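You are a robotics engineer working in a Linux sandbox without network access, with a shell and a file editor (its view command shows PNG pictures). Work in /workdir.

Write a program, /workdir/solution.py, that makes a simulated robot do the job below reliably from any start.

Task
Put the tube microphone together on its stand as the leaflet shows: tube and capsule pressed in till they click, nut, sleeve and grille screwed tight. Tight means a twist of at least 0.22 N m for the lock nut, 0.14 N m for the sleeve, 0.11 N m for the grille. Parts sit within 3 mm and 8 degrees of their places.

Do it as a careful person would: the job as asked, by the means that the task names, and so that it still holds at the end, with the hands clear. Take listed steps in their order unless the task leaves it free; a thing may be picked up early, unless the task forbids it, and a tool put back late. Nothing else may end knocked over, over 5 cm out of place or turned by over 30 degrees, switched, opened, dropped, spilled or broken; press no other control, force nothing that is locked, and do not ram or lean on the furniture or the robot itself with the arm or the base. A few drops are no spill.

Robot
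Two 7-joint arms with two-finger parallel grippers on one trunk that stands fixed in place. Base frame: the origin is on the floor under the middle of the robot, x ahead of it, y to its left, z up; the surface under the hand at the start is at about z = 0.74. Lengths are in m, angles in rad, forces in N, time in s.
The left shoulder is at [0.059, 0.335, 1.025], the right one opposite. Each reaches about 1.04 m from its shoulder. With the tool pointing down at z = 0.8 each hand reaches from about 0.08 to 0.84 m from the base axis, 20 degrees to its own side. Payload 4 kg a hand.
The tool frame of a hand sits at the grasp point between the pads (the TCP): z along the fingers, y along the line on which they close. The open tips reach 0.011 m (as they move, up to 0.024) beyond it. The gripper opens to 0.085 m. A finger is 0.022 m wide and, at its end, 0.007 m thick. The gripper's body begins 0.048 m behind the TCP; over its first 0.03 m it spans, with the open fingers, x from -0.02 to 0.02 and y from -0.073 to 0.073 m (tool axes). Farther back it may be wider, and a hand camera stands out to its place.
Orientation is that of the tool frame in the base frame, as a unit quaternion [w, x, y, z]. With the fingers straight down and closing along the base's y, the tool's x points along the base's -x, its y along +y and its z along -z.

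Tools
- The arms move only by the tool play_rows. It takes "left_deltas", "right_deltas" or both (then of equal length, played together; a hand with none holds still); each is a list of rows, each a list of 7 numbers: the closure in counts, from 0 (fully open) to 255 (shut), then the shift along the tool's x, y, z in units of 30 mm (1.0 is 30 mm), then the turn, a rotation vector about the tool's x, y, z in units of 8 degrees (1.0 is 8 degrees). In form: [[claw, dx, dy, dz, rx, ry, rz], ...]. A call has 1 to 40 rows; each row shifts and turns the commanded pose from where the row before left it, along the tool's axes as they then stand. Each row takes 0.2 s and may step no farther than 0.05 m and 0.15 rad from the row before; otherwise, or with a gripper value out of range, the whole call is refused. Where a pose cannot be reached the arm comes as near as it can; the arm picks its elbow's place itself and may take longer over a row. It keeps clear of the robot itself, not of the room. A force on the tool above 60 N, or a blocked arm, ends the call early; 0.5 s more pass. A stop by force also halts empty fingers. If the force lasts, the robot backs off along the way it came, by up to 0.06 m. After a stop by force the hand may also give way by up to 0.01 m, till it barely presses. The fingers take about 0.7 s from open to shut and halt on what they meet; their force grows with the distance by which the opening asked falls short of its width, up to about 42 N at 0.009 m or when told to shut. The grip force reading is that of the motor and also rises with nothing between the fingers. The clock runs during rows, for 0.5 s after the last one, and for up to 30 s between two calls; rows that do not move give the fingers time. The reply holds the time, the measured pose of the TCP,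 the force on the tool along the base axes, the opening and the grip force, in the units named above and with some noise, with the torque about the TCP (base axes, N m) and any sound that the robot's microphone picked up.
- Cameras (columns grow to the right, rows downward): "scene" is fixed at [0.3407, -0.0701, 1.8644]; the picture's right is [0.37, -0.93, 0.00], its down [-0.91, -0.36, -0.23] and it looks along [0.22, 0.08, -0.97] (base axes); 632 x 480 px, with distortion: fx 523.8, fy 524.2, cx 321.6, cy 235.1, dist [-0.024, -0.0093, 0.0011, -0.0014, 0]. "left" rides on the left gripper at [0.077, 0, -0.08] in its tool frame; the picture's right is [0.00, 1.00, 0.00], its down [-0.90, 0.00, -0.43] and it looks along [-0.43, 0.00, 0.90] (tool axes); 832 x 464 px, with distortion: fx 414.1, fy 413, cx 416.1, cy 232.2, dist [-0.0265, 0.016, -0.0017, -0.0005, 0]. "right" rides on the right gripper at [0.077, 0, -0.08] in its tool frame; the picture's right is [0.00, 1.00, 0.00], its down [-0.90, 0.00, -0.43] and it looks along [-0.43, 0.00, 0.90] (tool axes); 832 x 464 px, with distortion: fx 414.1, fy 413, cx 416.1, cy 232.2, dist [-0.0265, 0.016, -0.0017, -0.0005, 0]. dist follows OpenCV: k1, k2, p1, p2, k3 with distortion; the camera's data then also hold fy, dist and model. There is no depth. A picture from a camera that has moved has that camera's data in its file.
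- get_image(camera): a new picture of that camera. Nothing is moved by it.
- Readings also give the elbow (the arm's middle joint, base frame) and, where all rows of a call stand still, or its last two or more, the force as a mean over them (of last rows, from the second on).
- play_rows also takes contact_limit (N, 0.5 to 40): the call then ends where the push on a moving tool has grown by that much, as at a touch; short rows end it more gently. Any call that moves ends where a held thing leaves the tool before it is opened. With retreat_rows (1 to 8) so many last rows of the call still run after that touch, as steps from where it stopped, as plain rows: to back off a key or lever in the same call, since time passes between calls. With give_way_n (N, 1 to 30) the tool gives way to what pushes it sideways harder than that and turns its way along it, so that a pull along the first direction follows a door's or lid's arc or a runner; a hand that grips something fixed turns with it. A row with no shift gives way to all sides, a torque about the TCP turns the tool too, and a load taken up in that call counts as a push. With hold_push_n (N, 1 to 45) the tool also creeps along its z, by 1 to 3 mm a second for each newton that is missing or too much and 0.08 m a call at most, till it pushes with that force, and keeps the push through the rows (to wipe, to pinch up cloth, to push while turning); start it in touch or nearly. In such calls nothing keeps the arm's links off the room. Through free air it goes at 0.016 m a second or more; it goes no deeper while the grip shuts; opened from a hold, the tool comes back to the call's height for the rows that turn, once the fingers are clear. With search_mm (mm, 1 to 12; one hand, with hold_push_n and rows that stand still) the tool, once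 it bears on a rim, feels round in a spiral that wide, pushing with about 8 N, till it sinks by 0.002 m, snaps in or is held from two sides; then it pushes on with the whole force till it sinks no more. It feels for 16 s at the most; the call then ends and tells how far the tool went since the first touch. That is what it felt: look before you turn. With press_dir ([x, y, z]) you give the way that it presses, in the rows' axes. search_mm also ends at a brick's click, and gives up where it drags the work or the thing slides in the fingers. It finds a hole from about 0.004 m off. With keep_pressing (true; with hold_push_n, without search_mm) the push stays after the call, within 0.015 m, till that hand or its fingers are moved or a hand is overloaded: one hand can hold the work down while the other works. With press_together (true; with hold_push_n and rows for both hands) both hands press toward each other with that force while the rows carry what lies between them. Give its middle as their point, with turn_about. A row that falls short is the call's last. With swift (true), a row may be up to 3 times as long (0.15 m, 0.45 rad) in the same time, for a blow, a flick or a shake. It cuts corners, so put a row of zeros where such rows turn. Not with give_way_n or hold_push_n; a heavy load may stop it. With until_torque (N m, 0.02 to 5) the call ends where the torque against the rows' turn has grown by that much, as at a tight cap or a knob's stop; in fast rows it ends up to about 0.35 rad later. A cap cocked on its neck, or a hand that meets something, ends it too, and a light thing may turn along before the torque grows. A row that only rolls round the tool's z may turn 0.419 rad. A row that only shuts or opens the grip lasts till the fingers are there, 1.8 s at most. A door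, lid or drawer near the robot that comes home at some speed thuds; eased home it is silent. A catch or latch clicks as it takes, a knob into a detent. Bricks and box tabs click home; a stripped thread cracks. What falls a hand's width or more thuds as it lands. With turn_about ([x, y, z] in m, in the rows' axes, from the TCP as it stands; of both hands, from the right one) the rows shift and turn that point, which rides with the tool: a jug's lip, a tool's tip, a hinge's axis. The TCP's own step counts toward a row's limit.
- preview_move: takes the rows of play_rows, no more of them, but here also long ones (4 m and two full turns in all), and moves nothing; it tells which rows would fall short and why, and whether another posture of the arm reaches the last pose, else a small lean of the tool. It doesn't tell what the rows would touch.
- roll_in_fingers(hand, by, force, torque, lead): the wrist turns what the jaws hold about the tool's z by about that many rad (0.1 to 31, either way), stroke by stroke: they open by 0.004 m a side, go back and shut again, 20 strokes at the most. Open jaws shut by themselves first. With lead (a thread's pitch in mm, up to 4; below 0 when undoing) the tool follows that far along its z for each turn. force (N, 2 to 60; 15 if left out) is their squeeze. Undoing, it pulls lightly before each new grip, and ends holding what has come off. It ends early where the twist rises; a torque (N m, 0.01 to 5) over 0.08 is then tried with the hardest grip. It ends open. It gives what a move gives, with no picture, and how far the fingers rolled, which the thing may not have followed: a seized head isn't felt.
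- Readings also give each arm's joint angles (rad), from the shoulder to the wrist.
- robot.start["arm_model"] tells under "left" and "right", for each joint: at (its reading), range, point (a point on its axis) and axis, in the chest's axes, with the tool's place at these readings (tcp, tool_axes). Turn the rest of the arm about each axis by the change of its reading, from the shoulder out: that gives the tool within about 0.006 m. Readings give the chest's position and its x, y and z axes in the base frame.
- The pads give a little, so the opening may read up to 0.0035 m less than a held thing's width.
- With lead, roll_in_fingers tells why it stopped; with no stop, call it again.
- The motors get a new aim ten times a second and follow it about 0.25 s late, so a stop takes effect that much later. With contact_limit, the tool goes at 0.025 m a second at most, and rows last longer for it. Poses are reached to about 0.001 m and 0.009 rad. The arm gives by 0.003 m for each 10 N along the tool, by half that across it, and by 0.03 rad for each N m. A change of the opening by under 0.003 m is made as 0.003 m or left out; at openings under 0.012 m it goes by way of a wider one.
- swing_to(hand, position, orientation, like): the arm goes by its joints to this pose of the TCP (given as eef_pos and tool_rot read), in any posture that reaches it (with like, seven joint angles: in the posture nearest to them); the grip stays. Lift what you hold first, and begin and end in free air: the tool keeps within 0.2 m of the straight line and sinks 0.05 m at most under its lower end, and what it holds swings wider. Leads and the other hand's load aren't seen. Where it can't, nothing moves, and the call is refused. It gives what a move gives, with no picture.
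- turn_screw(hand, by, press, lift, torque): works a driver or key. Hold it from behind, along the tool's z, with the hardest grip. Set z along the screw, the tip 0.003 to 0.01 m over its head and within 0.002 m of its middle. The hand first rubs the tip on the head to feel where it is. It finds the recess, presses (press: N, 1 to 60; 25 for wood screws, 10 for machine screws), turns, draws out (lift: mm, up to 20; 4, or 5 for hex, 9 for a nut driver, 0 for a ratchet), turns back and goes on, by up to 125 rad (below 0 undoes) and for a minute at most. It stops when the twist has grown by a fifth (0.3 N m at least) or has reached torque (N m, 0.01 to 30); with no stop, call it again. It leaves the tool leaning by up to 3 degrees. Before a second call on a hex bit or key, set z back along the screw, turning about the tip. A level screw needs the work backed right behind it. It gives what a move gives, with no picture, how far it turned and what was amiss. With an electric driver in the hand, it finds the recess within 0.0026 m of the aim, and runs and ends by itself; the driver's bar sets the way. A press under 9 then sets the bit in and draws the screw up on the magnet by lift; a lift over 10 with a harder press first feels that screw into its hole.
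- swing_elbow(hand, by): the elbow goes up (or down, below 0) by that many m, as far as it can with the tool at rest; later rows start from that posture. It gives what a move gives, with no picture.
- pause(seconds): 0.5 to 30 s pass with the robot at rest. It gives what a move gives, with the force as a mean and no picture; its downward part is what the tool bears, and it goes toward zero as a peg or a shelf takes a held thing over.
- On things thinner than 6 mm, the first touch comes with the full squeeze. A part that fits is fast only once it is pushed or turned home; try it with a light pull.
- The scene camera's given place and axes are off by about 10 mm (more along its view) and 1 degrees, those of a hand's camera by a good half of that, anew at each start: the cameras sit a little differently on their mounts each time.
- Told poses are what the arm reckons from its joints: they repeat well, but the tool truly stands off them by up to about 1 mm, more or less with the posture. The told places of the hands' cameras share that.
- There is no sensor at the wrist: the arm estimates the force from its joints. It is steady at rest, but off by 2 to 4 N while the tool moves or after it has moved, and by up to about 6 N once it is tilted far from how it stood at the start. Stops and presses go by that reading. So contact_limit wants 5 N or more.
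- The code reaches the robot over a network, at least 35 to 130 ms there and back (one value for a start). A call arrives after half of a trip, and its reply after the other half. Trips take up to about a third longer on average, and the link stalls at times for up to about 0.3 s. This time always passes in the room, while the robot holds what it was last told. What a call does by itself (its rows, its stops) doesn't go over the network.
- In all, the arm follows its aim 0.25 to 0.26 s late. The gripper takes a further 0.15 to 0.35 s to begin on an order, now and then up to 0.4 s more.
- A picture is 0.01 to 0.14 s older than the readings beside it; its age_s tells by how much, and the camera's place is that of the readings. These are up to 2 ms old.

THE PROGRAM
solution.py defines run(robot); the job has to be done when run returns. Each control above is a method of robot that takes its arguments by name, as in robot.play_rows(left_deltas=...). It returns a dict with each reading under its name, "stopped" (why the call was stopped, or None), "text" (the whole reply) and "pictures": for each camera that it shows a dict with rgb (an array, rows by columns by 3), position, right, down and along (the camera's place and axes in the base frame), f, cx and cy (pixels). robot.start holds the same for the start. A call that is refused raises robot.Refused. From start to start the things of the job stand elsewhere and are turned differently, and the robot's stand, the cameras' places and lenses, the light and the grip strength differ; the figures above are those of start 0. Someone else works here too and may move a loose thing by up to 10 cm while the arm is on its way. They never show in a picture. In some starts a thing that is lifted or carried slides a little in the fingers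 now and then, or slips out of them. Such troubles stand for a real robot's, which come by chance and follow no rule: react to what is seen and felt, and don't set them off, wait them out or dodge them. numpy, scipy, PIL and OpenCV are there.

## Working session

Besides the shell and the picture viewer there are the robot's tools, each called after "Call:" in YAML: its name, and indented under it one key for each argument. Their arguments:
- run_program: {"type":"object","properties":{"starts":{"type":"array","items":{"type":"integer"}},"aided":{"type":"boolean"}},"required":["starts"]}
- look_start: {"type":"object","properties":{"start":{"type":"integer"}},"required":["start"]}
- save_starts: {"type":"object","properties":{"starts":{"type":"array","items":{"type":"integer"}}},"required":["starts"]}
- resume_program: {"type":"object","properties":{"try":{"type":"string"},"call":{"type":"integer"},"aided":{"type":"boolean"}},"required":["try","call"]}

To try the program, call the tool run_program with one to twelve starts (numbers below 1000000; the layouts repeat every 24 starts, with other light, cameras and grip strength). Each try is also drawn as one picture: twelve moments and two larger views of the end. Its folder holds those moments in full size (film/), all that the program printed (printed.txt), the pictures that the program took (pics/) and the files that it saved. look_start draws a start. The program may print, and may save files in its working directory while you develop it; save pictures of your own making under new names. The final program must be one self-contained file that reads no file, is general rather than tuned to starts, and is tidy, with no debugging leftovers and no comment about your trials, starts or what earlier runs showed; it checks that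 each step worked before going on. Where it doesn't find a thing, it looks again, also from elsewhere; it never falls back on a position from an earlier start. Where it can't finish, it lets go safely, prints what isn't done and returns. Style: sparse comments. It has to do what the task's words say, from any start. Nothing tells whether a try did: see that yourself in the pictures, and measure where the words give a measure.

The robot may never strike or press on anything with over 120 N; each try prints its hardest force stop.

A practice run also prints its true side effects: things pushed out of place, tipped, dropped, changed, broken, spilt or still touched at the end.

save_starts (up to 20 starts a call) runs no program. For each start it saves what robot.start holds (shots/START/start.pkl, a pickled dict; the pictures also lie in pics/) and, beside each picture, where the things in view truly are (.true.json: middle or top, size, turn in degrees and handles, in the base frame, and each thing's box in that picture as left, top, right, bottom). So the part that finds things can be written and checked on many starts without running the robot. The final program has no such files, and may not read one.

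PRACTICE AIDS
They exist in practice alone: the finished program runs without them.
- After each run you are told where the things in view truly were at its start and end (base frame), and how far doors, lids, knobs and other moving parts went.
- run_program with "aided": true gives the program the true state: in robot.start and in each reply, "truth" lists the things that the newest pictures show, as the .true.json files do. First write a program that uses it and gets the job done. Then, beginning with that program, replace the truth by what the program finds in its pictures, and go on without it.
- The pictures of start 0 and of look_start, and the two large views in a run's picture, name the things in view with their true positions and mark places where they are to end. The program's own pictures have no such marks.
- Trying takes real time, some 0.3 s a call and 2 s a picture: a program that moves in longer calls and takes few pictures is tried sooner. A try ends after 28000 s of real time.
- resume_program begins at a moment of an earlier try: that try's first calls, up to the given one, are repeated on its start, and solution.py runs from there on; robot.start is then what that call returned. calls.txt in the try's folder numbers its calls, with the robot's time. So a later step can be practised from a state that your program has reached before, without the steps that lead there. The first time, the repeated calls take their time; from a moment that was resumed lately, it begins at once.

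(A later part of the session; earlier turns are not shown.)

```bash
cd /workdir; cat src/60_job.py | sed -n 420,470p; cat src/55_scout.py
```

```text
        angle = min(most, plan.place, 31 / (1 / speed + 1 / fastest))

        def arc(by, step):
            rows = int(abs(by) / step) + 1
            return [orbit(local, by / rows)] * rows

        hand.move(start, within=0.8 * MM)
        forth, back = still * 6 + arc(-angle, speed), still + arc(angle, fastest)
        stopped = hand.play(forth + back, [width - SQUEEZE] * len(forth) + [plan.pick.opening] * len(back),
                            hold_push_n=push, press_dir=(-start[2, :3]).tolist(), until_torque=twist)["stopped"]
        if hand.pose[2, 3] < start[2, 3] - 0.012:
            hand.grip(plan.pick.opening)
            raise Trouble("the fingers do not meet it on its thread")
        if not stopped:
            return angle, False
        gripping = hand.holds(width)
        turned = (0.5 - heading((local @ inv(start) @ hand.pose @ inv(local))[:3, 0])) % (2 * np.pi) - 0.5
        hand.grip(plan.pick.opening)
        if turned > 0.2:
            hand.play(arc(turned, fastest))
        return turned if gripping else angle, gripping and "torque" in stopped

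    def finish(self):
        """Leaves the hands empty and clear."""
        self.recover()
        for hand in self.hands:
            if hand.cargo:
                hand.slide(raised(hand.pose, TABLE - hand.pose[2, 3]), step=0.01, contact_limit=6)
                hand.let_go(hand.grasp.width + 0.012)
                hand.slide(backed(hand.pose, 0.05), contact_limit=10)
            with contextlib.suppress(Trouble):
                self.park(hand)


def run(robot):
    job = Job(robot)
    try:
        job.assemble()
    except (Trouble, ArithmeticError, LookupError, ValueError) as trouble:
        print(f"Stopped: {trouble}")
    with contextlib.suppress(Trouble):
        job.finish()
    left = [step for name, step in STEPS.items() if name not in job.done]
    print("Not done: " + "; ".join(left) if left else "The microphone is assembled.")


# ---------------------------------------------------------------- getting about and keeping track of things

# In the order in which the things are looked for: the radius of the patch of colour that each shows from above.
PATCHES = {"base": 0.06, "holder": 0.035, "filter": 0.035, "leaflet": 0.06, "sleeve": 0.023, "ring": 0.012,
           "mount": 0.03, "body": 0.018, "grille": 0.022, "capsule": 0.012, "tube": 0.012, "nut": 0.012}
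STATIONS = {"left": [(0.42, 0.42), (0.64, 0.42), (0.62, 0.14)], "right": [(0.40, 0.08), (0.42, -0.22), (0.64, -0.2)]}
SURVEY_TURNS = (0, 80 * DEG, -80 * DEG)
FAR_EDGE = Solids.one(frame((1.2, 0, TABLE)), (0.255, 1, 0.2))
UNEXPLORED = Solids.one(frame((0.7, 0.1, 0.85)), (0.4, 0.7, 0.11))


def rests(name, upset):
    """Poses in which a thing may rest on the table, each with whether its turn counts."""
    if name not in PARTS:
        return [(np.eye(4), True)]
    part = PARTS[name]
    upright, flipped, lying = (np.eye(4), name in KEYED), (part.flipped, name in KEYED), (part.lying, True)
    usual = [upright if part.squat else lying]
    unusual = {"ring": [lying], "filter": [], "tube": [], "mount": [flipped], "capsule": [flipped]}
    return usual + unusual.get(name, [flipped, lying if part.squat else upright]) if upset else usual


class Scout:
    """Moves the arms about the bench and finds out where the things are."""

    def __init__(self, robot):
        self.bench, self.parked, self.unexplored = Bench(), set(), UNEXPLORED
        self.hands = [Hand(robot, side) for side in HANDS]
        self.hands[0].other, self.hands[1].other = self.hands[::-1]

    def obstacles(self, hand):
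        return self.bench.hulls() + self.unexplored + ROOM + hand.other.solids() + hand.other.camera_solid()

    def park(self, hand):
        if hand.side not in self.parked:
            place = (0.27, 0.52 if hand.side == "left" else -0.52, 1.1)
            tools = np.array([frame(place, turn(Z * angle) @ DOWN) for angle in ROUND[::3]])
            cost, postures = hand.rate(tools[:, None], ROOM)
            hand.travel(tools[cost.argmin()], postures[cost.argmin()], self.obstacles(hand))
            self.parked.add(hand.side)

    def go(self, hand, tool, posture):
        self.park(hand.other)
        self.parked.discard(hand.side)
        hand.travel(tool, posture, self.obstacles(hand))

    def nearest_hand(self, point):
        """The handiest one to look at a point with; the filter would cover half of a picture."""
        return min(self.hands, key=lambda hand: norm(hand.chain.shoulder - point)
                   + 0.25 * (hand.side in self.parked) + (hand.cargo == "filter"))

    # ------------------------------------------------------------ taking pictures

    def glance(self, hand, doubt=False):
        """A picture; it also tells how the part in the fingers sits now."""
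        view = hand.picture()
        if hand.cargo:
            hand.held = self.fit_held(hand, view, doubt)
            view.blockers += SHAPES[hand.cargo].solids.at(view.tool @ hand.held)
        return view

    def fit_held(self, hand, view, doubt):
        """The held part's pose in the tool frame. It may have slid and turned between the pads, far if it was pushed."""
        name, screens, tool = hand.cargo, self.bench.screens(), view.tool
        shape = SHAPES[name].squeezed(hand.gripped[1, :3], hand.width / hand.grasp.width if name == "ring" else 1)
        spread = np.array([6e-4, 3e-4, 6e-4, 0.002, 0.002, 0.002]) * shape.contrast
        unmoved, support = refine(shape, tool @ hand.gripped, [view], spread, tool, screens)
        pitches = grid(21 if doubt else 6, 1.5 if name == "filter" else 3, [[DEG]])
        rolls = grid(5 * (name in KEYED), 2.5, [[DEG]])
        poses = [tool @ spin(Y, pitch) @ hand.gripped @ spin(Z, roll) for pitch in pitches for roll in rolls]
        spread[3:] += 0.02 * (Y + abs(hand.gripped[:3, 2]) * (name in KEYED))
        fits = []
        for pose, _ in peaks(shape, poses, [view], grid(6 * MM, 0.6 * MM, tool[:3, [0, 2]].T), screens, most=300, count=5):
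            pose, better = refine(shape, pose, [view], spread, tool, screens)
            off, askew = apart(inv(tool) @ pose @ inv(hand.gripped), np.eye(4))
            fits.append((better / (1 + (off / 0.03 + askew) / (1 + 2 * doubt)), inv(tool) @ pose))
        better, slid = max(fits, key=lambda fit: fit[0])
        if better < 1.1 * support + 0.015:
            return inv(tool) @ unmoved
        hand.gripped = slid
        return slid

    def views_of(self, hand, point, distance, tilts, without=(), along=0, across=0):
        """A view of a point for each of the tilts, from as different sides as may be, and best along or across a line."""
        moves, views = rate_looks(hand, self.bench, point, distance, (0, 15, 30, 45), without), []
        for tilt in tilts if moves else ():
            def cost(move):
                sight = (move.tool @ CAMERA)[:3, 2]
                alike = [2 * dot(sight, view.pose[:3, 2]) - 1.5 * apart(move.tool, view.tool)[1] for view in views]
                awry = abs(np.arccos(-sight[2] * 0.9999) - tilt * DEG) - abs(dot(sight, along)) + 1.5 * abs(dot(sight, across))
                return move.cost + 4 * awry + max(alike, default=0)
            for move in sorted(moves, key=cost)[:15:5]:
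                with contextlib.suppress(Unreachable):
                    self.go(hand, move.tool, move.posture)
                    views.append(self.glance(hand))
                    break
        return views

    def survey(self, hand, yaw):
        views = []
        for x, y in STATIONS[hand.side]:
            tool = frame((x, y, TABLE + 0.3), turn(Z * yaw) @ DOWN)
            cost, postures = hand.rate(tool[None, None], self.bench.hulls() + ROOM)
            if np.isfinite(cost[0]):
                with contextlib.suppress(Unreachable):
                    self.go(hand, tool, postures[0])
                    views.append(self.glance(hand))
        return views

    # ------------------------------------------------------------ finding things

    def explore(self):
        """Finds the base, learns from it how the cameras sit, and finds everything else."""
        views = {hand: [] for hand in self.hands}
        for yaw in SURVEY_TURNS:
            for hand in self.hands:
                views[hand] += self.survey(hand, yaw)
            if "base" in self.bench.missing:
                self.first_sight(views)
            if "base" not in self.bench.missing:
                self.review(sum(views.values(), []), yaw != 0)
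            if not self.bench.missing:
                break
        if "base" in self.bench.missing:
            raise LookupError("the stand base was not found")
        self.unexplored = Solids()
        for hand in self.hands[::-1]:
            self.calibrate(hand)
        return True

    def first_sight(self, views):
        for hand, own in views.items():
            hand.table = np.median([view.table_colour() for view in own], 0)
            for view in own:
                view.table = hand.table
        mounts = {hand: find_fingers(own) for hand, own in views.items()}
        for place in blobs(BLACK, PATCHES["base"], 0.012, sum(views.values(), []), Solids(), count=3):
            fits = {hand: calibrate(own, frame((*place[:2], TABLE)), mounts[hand]) for hand, own in views.items()}
            _, base, support, _ = max(fits.values(), key=lambda fit: fit[2])
            if support > 0.2:
                self.bench.note("base", base)
                for hand, own in views.items():
                    hand.mount = fits[hand][0]
                    for view in own:
                        view.mount = hand.mount
                return

    def calibrate(self, hand):
        for _ in range(3):
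            middle = apply(self.bench.poses["base"], (DISC * MM, 0, 0.02))
            views = self.views_of(hand, middle, 0.23, (15, 15, 40), ("base",))
            if not views:
                return
            mount, base, support, latest = calibrate(views, self.bench.poses["base"], hand.mount)
            if support > 0.2 and latest > 0.4 * support:
                hand.mount, self.bench.poses["base"] = mount, base
                return
            self.find("base", middle)

    def review(self, views, upset=True):
        """Notes which things the views show to be gone, and looks in them for all that are missing."""
        bench, sightings = self.bench, {}
        bench.missing |= {name for name, pose in bench.poses.items()
                          if name != "base" and absent(SHAPES[name], pose, views, bench.screens(name))}
        for name in PATCHES:
            if name in bench.missing:
                sighting = sightings[name] = self.hunt(name, views, upset)
                if sighting.sure if name in PARTS else sighting.credible:
                    bench.note(name, sighting.pose)
        return sightings

    def hunt(self, name, views, upset):
        shape, screens = self.bench.shape(name), self.bench.screens(name)
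        if name == "filter" and "holder" in self.bench.poses:
            sighting = settle(shape, raised(self.bench.poses["holder"], FILTER_FOOT), views, screens, 0, 2 * MM, 0.01)
            if sighting.credible:
                return sighting
        hulls = self.bench.hulls(name, *self.bench.missing, *self.bench.fitted) + FAR_EDGE if name in PARTS else Solids()
        tops = [TABLE_TOP] + [self.bench.disc()] * (upset and name in PARTS and "base" not in self.bench.missing)
        best = best_of([hunt(shape, *rest, views, screens, hulls, PATCHES[name], top)
                        for rest in rests(name, upset) for top in tops[:1 if name == "filter" else 2]])
        if upset and name == "filter" and best.support < 0.3:  # it is so long that it seldom comes to lie flat
            places = blobs(BLACK, PATCHES[name], 0.025, views, screens, hulls, count=2)
            return best_of([best] + [slanted(name, place, views, screens, True) for place in places])
        return best

    def find(self, name, near):
        """Looks for a thing that is not where it was: first about there, then everywhere."""
        bench, near, best = self.bench, np.r_[near[:2], TABLE], UNSEEN
        for k, yaw in enumerate((0, *SURVEY_TURNS)):
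            bench.missing.add(name)
            views = [] if k else self.views_of(self.nearest_hand(near), near, 0.36, (15, 15))
            sighting = self.review(views or sum((self.survey(hand, yaw) for hand in self.hands), []))[name]
            if sighting.pose is not None and name in PARTS:
                sighting = self.study(name, sighting)
            best = best_of([best, sighting])
            if best.sure if name in PARTS else best.credible:
                break
        if not best.credible:
            raise LookupError(f"the {name} was not found")
        bench.note(name, best.pose)
        if name == "base":
            self.orient_base()

    def study(self, name, sighting, again=True):
        """Finds from close by how a part has come to rest."""
        bench, part = self.bench, PARTS[name]
        bench.note(name, sighting.pose)
        if name == "filter" and self.in_holder():
            return sighting
        middle, along = apply(sighting.pose, part.middle), sighting.pose[:3, 2] * (1, 1, 0)
        views = self.views_of(self.nearest_hand(middle), middle, max(0.225, 1.3 * part.length), (30, 45), (name,), along)
        if not views:
            return sighting
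        place = apply(sighting.pose, SCREEN[:3, 3] if name == "filter" else part.middle)
        propped = bench.hulls(name, *bench.missing).distance(place) < part.length + 0.03
        sighting = best_of([self.hunt(name, views, True), slanted(name, place, views, bench.screens(name), propped)])
        if again and sighting.credible and norm(apply(sighting.pose, part.middle) - middle) > 0.03:
            return self.study(name, sighting, False)
        if name == "nut" and sighting.credible:
            sighting.pose = nut_way_round(sighting.pose, views)
        return sighting

    def orient_base(self):
        """Finds from close by how the base is turned, which hardly shows from afar."""
        bench = self.bench
        shape, screens, pose = bench.shape("base"), bench.screens("base"), bench.poses["base"]
        middle = apply(pose, X * DISC * MM)
        views = self.views_of(self.nearest_hand(middle), raised(pose, 0.04)[:3, 3], 0.26, (30, 30), ("base", *bench.fitted))
        if views:
            pose = seek(SHAPES["base"], [pose], views, grid(0.02, 0.002), screens, 3)[0]
            turns = turned_about(pose, apply(pose, X * DISC * MM), np.arange(120) * 3 * DEG)
            pose = seek(shape, turns, views, grid(0.004, 0.002), screens, 2, 600)[0]
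            bench.poses["base"] = refine(shape, pose, views, (3e-3, 3e-3, 3e-4, 1e-4, 1e-4, 0.05), None, screens, (5, 4, 3, 2, 2, 1.5))[0]

    def spot(self, name, view, reach, anywhere=False):
        """Fits a loose thing about where it is thought to be; tells whether it is there."""
        shape, pose, screens = self.bench.shape(name), self.bench.poses[name], self.bench.screens(name)
        if name == "filter" and self.in_holder():
            self.spot("holder", view, reach)
            self.bench.poses[name] = pose = raised(self.bench.poses["holder"], FILTER_FOOT)
            return settle(shape, pose, [view], screens, 0, 2 * MM, 0.01).credible
        perched = name in PARTS and self.bench.on_base(name)
        swing = 7 * DEG if name not in PARTS or name in KEYED or not stands(pose) else 0
        sightings = [settle(shape, pose, [view], screens, swing, reach, *PERCHED * int(perched))]
        if anywhere:
            middle = apply(sightings[0].pose, PARTS[name].middle)
            if not stands(pose) and name not in ("tube", "nut"):
                sightings.append(settle(shape, turned_about(sightings[0].pose, middle, [np.pi])[0], [view], screens, swing, reach))
            other = self.hunt(name, [view], False)
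            if other.credible and not perched and norm(apply(other.pose, PARTS[name].middle) - middle) > reach + 5 * MM:
                sightings.append(other.doubted(0.85))
        sighting = best_of(sightings)
        if sighting.credible:
            self.bench.poses[name] = nut_way_round(sighting.pose, [view]) if anywhere and name == "nut" else sighting.pose
        return sighting.credible

    def in_holder(self):
        poses = self.bench.poses
        return "holder" in poses and stands(poses["filter"]) and apart(poses["holder"], poses["filter"])[0] < 0.012

    def sight_base(self, views, name):
        """Fits the base, and the part on which another is to sit; tells whether the newest view shows the base there."""
        bench = self.bench
        shape, screens, known = bench.shape("base"), bench.screens("base"), bench.poses["base"]
        spread = (1e-3, 1e-3, 3e-4, 1e-4, 1e-4, 0.006 if name in ("mount", "nut", "filter") else 1e-4)
        pose, support = refine(shape, known, views, spread, None, screens, (4, 3, 2, 2, 1.5, 1.5))
        if len(views) == 1:
            nudged = seek(shape, [known], views, grid(6 * MM, MM), screens, 2)[0]
            nudged, better = refine(shape, nudged, views, spread, None, screens, (3, 2, 2, 1.5, 1.5))
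            pose = nudged if better > 1.2 * support + 0.02 else pose
        if refine(shape, pose, views[-1:], np.zeros(6), None, screens, (2,))[1] < (0.11 if len(views) == 1 else 0.07):
            return len(views[-1].outline(shape, known, screens)[0]) < 40
        bench.poses["base"], below = pose, BEARERS.get(name)
        if below:
            spread = (3e-4, 3e-4, 1e-5, 1e-5, 1e-5, 0.005)
            bench.fitted[below] = inv(pose) @ refine(SHAPES[below], bench.pose(below), views, spread, None, bench.screens(below))[0]
        return True

    def sight_seated(self, name, views, askew):
        """Fits a part on or over its seat."""
        part, shape, screens = PARTS[name], SHAPES[name], self.bench.screens(name)
        seat = self.bench.seat(name)
        poses = yaws(seat, seat[:3, 3], 42 * DEG * (name in KEYED), 3 * DEG)
        shifts = np.arange(-3 * MM, min(part.sinks, 0.03) + 6 * MM, 0.7 * MM)[:, None] * Z
        if askew:
            poses += [seat @ spin(np.array([np.cos(way), np.sin(way), 0]), tip * DEG) for way in ROUND[::3] for tip in (8, 16)]
            shifts = (shifts[::2, None] + grid(6 * MM, 1.5 * MM)).reshape(-1, 3)
        pose = seek(shape, poses, views, shifts, screens, most=300)[0]
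        spread = (1e-3, 1e-3, 3e-3, 0.03, 0.03, 0.03) if askew else (4e-4, 4e-4, 3e-3, 0.005, 0.005, 0.02)
        pose, support = refine(shape, pose, views, spread, None, screens)
        return Sighting(pose, support, colour_match(shape, pose, views, screens)[0])
```

```bash
cd /workdir; cat src/40_arm.py
```

```text
# ---------------------------------------------------------------- arms

OPEN = 0.085
CAMERA = frame((0.077, 0, -0.08), turn(Y * -25.5 * DEG) @ turn(Z * 90 * DEG))
DOWN = turn(Y * np.pi)
ROOM = (Solids.one(frame((0, 0, 0.6)), (0.14, 0.38, 0.34))            # the trunk
        + Solids.one(frame((1.4, 0, 1)), (0.32, 2, 1))                 # the wall
        + Solids.one(frame((0.7, -1.1, 0.45)), (0.6, 0.5, 0.5)))       # the shelf beside the table


def rotations(axis, angle):
    k = np.cross(np.eye(3), axis)
    angle = np.asarray(angle)[..., None, None]
    return np.eye(3) + np.sin(angle) * k + (1 - np.cos(angle)) * (k @ k)


def times(matrix, vector):
    return (matrix @ np.asarray(vector)[..., None])[..., 0]


def dot(a, b):
    return (a * b).sum(-1)


def wrapped(angle):
    return (angle + np.pi) % (2 * np.pi) - np.pi


def angle_about(axis, a, b):
    return np.arctan2(dot(np.cross(a, b), axis), dot(a, b) - dot(a, axis) * dot(b, axis))


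def angle_giving(m, axis, u, value, sign):
    """The turn of u about the axis after which its dot product with m has the value."""
    fixed = dot(m, axis) * dot(u, axis)
    a, b = dot(m, u) - fixed, dot(m, np.cross(axis, u))
    ratio = (value - fixed) / np.hypot(a, b)
    return wrapped(np.arctan2(b, a) + sign * np.arccos(np.where(np.abs(ratio) <= 1, ratio, np.nan)))


class Chain:
    """Kinematics of one arm."""
    SWIVELS = np.repeat(np.linspace(-2.1, 2.1, 15), 2)
    FLIPS = np.tile([1, -1], 15)

    def __init__(self, start, side):
        model = start["arm_model"][side]
        moved = frame(start["chest position"], turn(turn_of(np.array(start["chest axes"]).T)))
        self.points, self.axes, self.limits = np.zeros((7, 3)), np.zeros((7, 3)), np.array(model["range"])
        for j, (point, axis, angle) in enumerate(zip(model["point"], unit(model["axis"]), model["at"])):
            self.points[j], self.axes[j] = apply(moved, point), moved[:3, :3] @ axis
            moved = moved @ frame(point) @ spin(axis, -angle) @ frame(-np.array(point))
        self.tool = moved @ frame(model["tcp"], turn(turn_of(np.array(model["tool_axes"]).T)))
        self.shoulder = self.points[0] + self.axes[0] * dot(self.points[1] - self.points[0], self.axes[0])
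        self.wrist = apply(inv(self.tool), self.points[5])

    def forward(self, q):
        """Tool poses and joint places for postures."""
        axes, shift, joints = np.eye(3), np.zeros(q.shape[:-1] + (3,)), []
        for j in range(7):
            joints.append(times(axes, self.points[j]) + shift)
            axes = axes @ rotations(self.axes[j], q[..., j])
            shift = joints[-1] - times(axes, self.points[j])
        tool = np.zeros(q.shape[:-1] + (4, 4))
        tool[..., :3, :3], tool[..., :3, 3] = axes @ self.tool[:3, :3], times(axes, self.tool[:3, 3]) + shift
        tool[..., 3, 3] = 1
        return tool, np.stack(joints, -2)

    def inverse(self, tools):
        """For each tool pose one posture for each elbow swivel and wrist flip; nan where there is none."""
        p, a = self.points, self.axes
        aim = (times(tools[..., :3, :3], self.wrist) + tools[..., :3, 3] - self.shoulder)[..., None, :]
        swivel = rotations(a[2], self.SWIVELS)
        fore, upper = p[5] - p[3], p[3] - p[2] - times(swivel.swapaxes(1, 2), self.shoulder - p[2])
        q4 = angle_giving(upper, a[3], fore, (dot(aim, aim) - dot(fore, fore) - dot(upper, upper)) / 2, 1)
        elbow = swivel @ rotations(a[3], q4)
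        reach = times(elbow, fore) + times(swivel, upper)
        q2 = angle_giving(Z, a[1], reach, aim[..., 2], np.sign(a[1, 1]))
        q1 = angle_about(a[0], times(rotations(a[1], q2), reach), aim)
        arm = rotations(a[0], q1) @ rotations(a[1], q2) @ elbow
        rest = arm.swapaxes(-1, -2) @ (tools[..., None, :3, :3] @ self.tool[:3, :3].T)
        last = times(rest, a[6])
        q6 = angle_giving(a[4], a[5], a[6], dot(last, a[4]), self.FLIPS)
        q5 = angle_about(a[4], times(rotations(a[5], q6), a[6]), last)
        roll = (rotations(a[4], q5) @ rotations(a[5], q6)).swapaxes(-1, -2) @ rest
        q7 = angle_about(a[6], a[5], times(roll, a[5]))
        return np.stack(np.broadcast_arrays(q1, q2, self.SWIVELS, q4, q5, q6, q7), -1)

    def bent(self, q, places):
        """Postures near the given ones that bring the TCP to the places."""
        for _ in range(6):
            tools = self.forward(q[:, None] + np.vstack([np.zeros(7), 1e-4 * np.eye(7)]))[0][..., :3, 3]
            slope = (tools[:, 1:] - tools[:, :1]) / 1e-4
            pull = np.linalg.solve(slope.swapaxes(1, 2) @ slope + 1e-3 * np.eye(3), (places - tools[:, 0])[..., None])
            q = np.clip(q + np.clip((slope @ pull)[..., 0], -0.4, 0.4), *(self.limits + [0.15, -0.15]).T)
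        return q

    def strain(self, q):
        """How awkward postures are: near a limit, stretched out or with the wrist in line."""
        room = np.minimum(q - self.limits[:, 0], self.limits[:, 1] - q)
        cost = (np.maximum(0.5 - room, 0) ** 2).sum(-1) * 8 + 0.15 * q[..., 2] ** 2
        cost += 3 * np.maximum(0.8 - q[..., 3], 0) + 2 * np.maximum(0.3 - np.abs(q[..., 5]), 0)
        return np.where(room.min(-1) > 0.13, cost, np.inf)


def gripper_balls(width):
    """Balls (x, y, z, radius) that cover the gripper with its camera; the first 24 are the pads."""
    half, tip = width / MM / 2, fingertip(width) / MM
    balls = [(x, side * (half + 3.5), tip - z, 3.5) for side in (1, -1) for x in (-7.5, 0, 7.5) for z in (3.5, 11, 20, 32)]
    for side in (1, -1):
        balls += [(0, side * (half + 8), tip - z, 8.5) for z in (22, 32)]
        balls += [(x, side * (half + 13), tip - 47, 12) for x in (-5, 5)]
        balls += [(0, side * (half + 22), tip - 58, 16), (0, side * (half / 2 + 32), -68, 22), (0, side * 26, -68, 23)]
        balls += [(62, side * 22, -160, 40)]
    balls += [(0, 0, -70, 24), (0, 0, -104, 44), (0, 0, -135, 46), (85, 0, -92, 32), (70, 0, -125, 32)]
    balls += [(0, 0, z, 54) for z in (-175, -220, -265, -310)]
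    return np.array(balls) * MM


def spread_over(tools, balls):
    return np.einsum("...ij,nj->...ni", tools[..., :3, :3], balls[:, :3]) + tools[..., None, :3, 3]


def link(a, b, radius):
    along = unit(b - a)
    across = unit(np.cross(along, np.eye(3)[np.abs(along).argmin()]))
    pose = frame((a + b) / 2, np.array([across, np.cross(along, across), along]).T)
    return Solids.one(pose, (radius, radius, norm(b - a) / 2 + radius * 0.8), True)


def between(a, b, step):
    return np.linspace(a, b, int(np.abs(b - a).max() / step) + 2)


class Hand:
    """One arm with its gripper and camera. Poses are in the frame in which its pictures are told."""

    def __init__(self, robot, side):
        self.robot, self.side, self.reading = robot, side, robot.start
        self.chain = Chain(robot.start, side)
        self.mount, self.table, self.offsets = np.eye(4), None, []
        self.asked, self.sounds = OPEN, ""
        self.cargo, self.grasp, self.load = None, None, np.zeros((0, 4))
        self.held, self.gripped, self.down = None, None, None
        self.note_offset(robot.start["pictures"][side])
        self.other, self.aim, self.doubt = None, self.told(), 1

    def note_offset(self, picture):
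        self.offsets.append(picture["position"] - apply(self.told(), CAMERA[:3, 3]))

    def read(self, name):
        return np.array(self.reading[f"{self.side}_{name}"])

    def told(self):
        return frame(self.read("eef_pos"), Rotation.from_quat(np.roll(self.read("tool_rot"), -1)).as_matrix())

    @property
    def pose(self):
        return shifted(self.told(), np.mean(self.offsets, 0))

    @property
    def posture(self):
        return self.read("joint angles")

    @property
    def width(self):
        return float(np.clip(self.read("gripper_width"), 0, OPEN))

    def call(self, control, **arguments):
        try:
            self.reading = self.other.reading = getattr(self.robot, control)(**arguments)
        except self.robot.Refused as refusal:
            raise Trouble(f"{control} was refused: {refusal}") from None
        self.sounds = self.other.sounds = f"{self.sounds}{self.reading.get('heard') or ''}"
        return self.reading

    def take(self, name, grasp, pose):
        """Notes that the fingers have shut on a part with this pose; they bring it to their middle."""
        self.cargo, self.grasp, self.held = name, grasp, inv(self.pose) @ pose
        self.held[1, 3] -= apply(self.held, PARTS[name].middle)[1]
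        self.gripped, self.down = self.held, -self.pose[2, :3]
        points = SHAPES[name].points
        points = points[np.unique(np.round(points / 0.02), axis=0, return_index=True)[1]]
        self.load = np.c_[apply(self.held, points), np.full(len(points), 4 * MM)]

    def holds(self, width):
        return self.read("gripper_force") > 1.2 and abs(self.width + MM - width) < 4.5 * MM

    def let_go(self, opening):
        self.cargo, self.load = None, np.zeros((0, 4))
        self.grip(opening)

    def solids(self):
        joints, pose, half = self.chain.forward(self.posture)[1], self.pose, self.width / 2
        tip = fingertip(self.width)
        hand = Solids.one(frame((0, 0, -0.063)), (0.02, half / 2 + 0.052, 0.015))
        hand += Solids.one(frame((0.065, 0, -0.15)), (0.04, 0.05, 0.045))
        for side in (1, -1):
            hand += Solids.one(frame((0, side * (half + 0.0035), tip - 0.0188)), (0.011, 0.0035, 0.0188))
            hand += Solids.one(frame((0, side * (half + 0.008), tip - 0.027)), (0.008, 0.007, 0.014))
            hand += Solids.one(frame((0, side * (half + 0.018), tip - 0.052)), (0.016, 0.019, 0.014))
        arm = link(joints[1], joints[3], 0.06) + link(joints[3], joints[5], 0.05)
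        return hand.at(pose) + arm + link(joints[5], apply(pose, (0, 0, -0.115)), 0.046)

    def camera_solid(self):
        return Solids.one(self.pose @ frame((0.085, 0, -0.092)), (0.025, 0.025, 0.025))

    # ------------------------------------------------------------ planning

    def arm_gap(self, joints, solids):
        """Least distance of upper arm and forearm from the solids, the other shoulder and the table."""
        solids += Solids.one(frame(self.other.chain.shoulder + 0.1 * Z), (0.11, 0.11, 0.22), True)
        shares = np.linspace(0, 1, 6)[:, None]
        elbow = joints[..., None, 3, :]
        points = np.concatenate([elbow + (joints[..., None, 1, :] - elbow) * shares[:4],
                                 elbow + (joints[..., None, 5, :] - elbow) * shares], -2)
        return np.minimum(solids.distance(points), points[..., 2] - TABLE - 0.01).min(-1) - 0.06

    def gap(self, q, solids):
        """Least distance of arm, gripper and load from the solids and from what may lie on the table."""
        tools, joints = self.chain.forward(q)
        balls = np.vstack([gripper_balls(self.width)[::-1][:30], gripper_balls(self.width)[:24:4], self.load])
        points = spread_over(tools, balls)
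        hand = np.minimum(solids.distance(points), points[..., 2] - TABLE - 0.005) - balls[:, 3]
        return np.minimum(hand.min(-1), self.arm_gap(joints, solids))

    def rate(self, paths, solids):
        """Cost of each straight path of tool poses, and the best posture in which to start it."""
        q = self.chain.inverse(paths)
        cost = self.chain.strain(q).max(1)
        jump = np.nan_to_num(np.abs(np.diff(q, axis=1)).max((1, 3), initial=0), nan=9)
        cost += np.where(jump < 1.0, jump, np.inf) + 0.06 * np.nan_to_num(np.abs(q[:, 0] - self.posture)).sum(-1)
        order = np.argsort(cost, axis=1)[:, :5]
        cost = np.take_along_axis(cost, order, 1)
        q = np.take_along_axis(q, order[:, None, :, None], 2).swapaxes(1, 2)
        live = np.isfinite(cost)
        gap = self.arm_gap(self.chain.forward(q[live][:, [0, -1]])[1], solids).min(1)
        cost[live] += np.where(gap > 0.015, 25 * np.maximum(0.06 - gap, 0), np.inf)
        best = cost.argmin(1)
        return cost[np.arange(len(cost)), best], q[np.arange(len(cost)), best, 0]

    def route(self, goal, solids):
        """Postures from here to the goal between which the joints can go straight."""
        ends = np.array([self.posture, goal])
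        near_ends = self.gap(ends, solids) - 0.003

        def free(a, b):
            q = between(a, b, 0.04)
            away = np.abs(q[:, None] - ends).max(2)
            return (self.gap(q, solids) > np.minimum((near_ends + 0.04 * away).min(1), 0.025)).all()

        def shortened(path):
            short, at = [], 0
            while at < len(path) - 1:
                at = next(j for j in range(len(path) - 1, at, -1) if j == at + 1 or free(path[at], path[j]))
                short.append(path[at])
            return short

        if free(*ends):
            return [goal]
        shares = np.array([0.06, 0.28, 0.5, 0.72, 0.94])[:, None]
        a, b = self.chain.forward(ends)[0][:, :3, 3]
        for lift, back in sorted(itertools.product((0, 0.025, 0.05, 0.08, 0.12, 0.18), (0, 0.06, 0.12)), key=sum):
            places = a + (b - a) * shares + Z * lift - X * back * np.sin(np.pi * shares)
            path = [ends[0], *self.chain.bent(ends[0] + (ends[1] - ends[0]) * shares, places), goal]
            if all(map(free, path, path[1:])):
                return shortened(path)
        chance = np.random.default_rng(0)
        trees = [[[ends[0]]], [[ends[1]]]]
        for k in range(1500):
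            own, far = trees[k % 2], trees[1 - k % 2]
            wish = ends[0] + (ends[1] - ends[0]) * chance.uniform(-0.1, 1.1, 7) + chance.normal(0, 0.3 + k / 1500, 7)
            wish = np.clip(wish - np.eye(7)[1] * chance.uniform(0, 0.4), *(self.chain.limits + [0.2, -0.2]).T)
            branch = min(own, key=lambda path: norm(path[-1] - wish))
            wish = branch[-1] + (wish - branch[-1]) * min(1, chance.uniform(0.3, 2) / norm(wish - branch[-1]))
            if not free(branch[-1], wish):
                continue
            own.append(branch + [wish])
            meeting = min(far, key=lambda path: norm(path[-1] - wish))
            if free(wish, meeting[-1]):
                return shortened((own[-1] + meeting[::-1])[::-1 if k % 2 else 1])
        raise Unreachable(f"no free way for the {self.side} arm")

    # ------------------------------------------------------------ moving

    def swing(self, tools, postures):
        """To the last of the poses by the joints; where that is refused, halfway and on, or through all of them."""
        pose, half = tools[-1], len(tools) // 2
        place = pose[:3, 3] - np.mean(self.offsets, 0)
        try:
            reply = self.call("swing_to", hand=self.side, position=place.tolist(), like=postures[-1].tolist(),
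                              orientation=np.roll(Rotation.from_matrix(pose[:3, :3]).as_quat(), 1).tolist())
        except Trouble:
            if half < 4:
                return self.move(pose)
            self.swing(tools[:half + 1], postures[:half + 1])
            return self.swing(tools[half:], postures[half:])
        self.aim, self.doubt = frame(place, pose[:3, :3]), 0
        if reply["stopped"]:
            self.lose_aim()
            raise Trouble(f"the {self.side} arm was stopped: {reply['stopped']}")

    def travel(self, pose, posture, solids):
        """Goes by the joints, in legs that each keep the tool near a straight line."""
        corners = [self.posture] + self.route(posture, solids)
        for a, b in zip(corners, corners[1:]):
            q = between(a, b, 0.05)
            tools = self.chain.forward(q)[0]
            if b is corners[-1]:
                tools[-1] = pose
            at = 0
            while at < len(q) - 1:
                to = next(j for j in range(len(q) - 1, at, -1) if self.near_line(tools[at:j + 1, :3, 3]))
                self.swing(tools[at:to + 1], q[at:to + 1])
                at = to

    @staticmethod
    def near_line(points):
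        stray = norm(points - np.linspace(points[0], points[-1], len(points))).max()
        return stray < 0.15 and points[:, 2].min() > points[[0, -1], 2].min() - 0.03

    def lose_aim(self):
        self.aim, self.doubt = self.told(), 0.5

    def play(self, steps, widths=None, **options):
        """Plays steps (shift and turn, in the tool's axes) and keeps track of the pose that is commanded."""
        widths = np.clip(widths or [self.asked] * len(steps), 0, OPEN)
        rows = np.c_[np.round(255 * (1 - widths / OPEN)), np.array(steps) / np.repeat([0.03, 8 * DEG], 3)]
        reply = self.call("play_rows", **{f"{self.side}_deltas": (rows.round(6) + 0).tolist()}, **options)
        self.asked = widths[-1]
        for step in steps:
            self.aim = self.aim @ nudge(step)
        astray = apart(self.aim, self.told())[0] > 3 * MM
        if reply["stopped"] or "hold_push_n" in options or astray and self.doubt > 0.4:
            self.lose_aim()
        elif np.any(steps) and not astray:
            self.aim = part_way(self.aim, self.told(), self.doubt)
            self.doubt /= 1 + self.doubt
        return reply

    def steps_to(self, goal, step):
        here = shifted(self.aim, np.mean(self.offsets, 0))
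        way, twist = goal[:3, 3] - here[:3, 3], turn_of(here[:3, :3].T @ goal[:3, :3])
        count = int(np.clip(np.ceil(max(norm(way) / step, norm(twist) / 0.1)), 1, 38))
        return [np.r_[way @ here[:3, :3] @ turn(twist * k / count), twist] / count for k in range(count)]

    def slide(self, goal, step=0.02, **options):
        """Straight to a pose; tells why it was stopped, if it was."""
        return self.play(self.steps_to(goal, step), **options)["stopped"]

    def sink(self, depth, limit):
        """Lowers the commanded pose, and keeps track of it even if the tool cannot follow."""
        self.doubt = 0
        self.slide(shifted(self.aim, np.mean(self.offsets, 0) - Z * depth), step=0.001, contact_limit=limit)

    def move(self, goal, step=0.02, within=3 * MM):
        """Straight to a pose through free air."""
        off, askew = apart(self.pose, goal)
        if off < min(within, MM) and askew < 0.015:
            return
        stopped, aim = self.slide(goal, step, contact_limit=10), goal
        for _ in range(4):
            if stopped or apart(self.pose, goal)[0] < within:
                break
            aim = shifted(aim, 0.4 * np.clip(goal[:3, 3] - self.pose[:3, 3], -2 * MM, 2 * MM))
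            stopped = self.slide(aim, contact_limit=10)
        off, askew = apart(self.pose, goal)
        if stopped:
            raise Trouble(f"the {self.side} hand did not get to its place: {stopped}")
        if off > max(within, 3 * MM) or askew > 0.05:
            raise Unreachable(f"the {self.side} hand cannot reach its place")

    def grip(self, width):
        if abs(np.clip(width, 0, OPEN) - self.asked) > 0.3 * MM or width > self.width + 3 * MM:
            for _ in range(2):  # a bounce on the pads or a late start ends the call early
                stopped = self.play([np.zeros(6)], [width])["stopped"]
                if not stopped and (abs(self.width - self.asked) < 2 * MM or self.read("gripper_force") > 1.2):
                    break

    def picture(self):
        picture = self.robot.get_image(camera=self.side)["pictures"][self.side]
        self.note_offset(picture)
        return View(picture, self.mount, self.solids() + self.other.solids() + self.other.camera_solid(), self.table)
```

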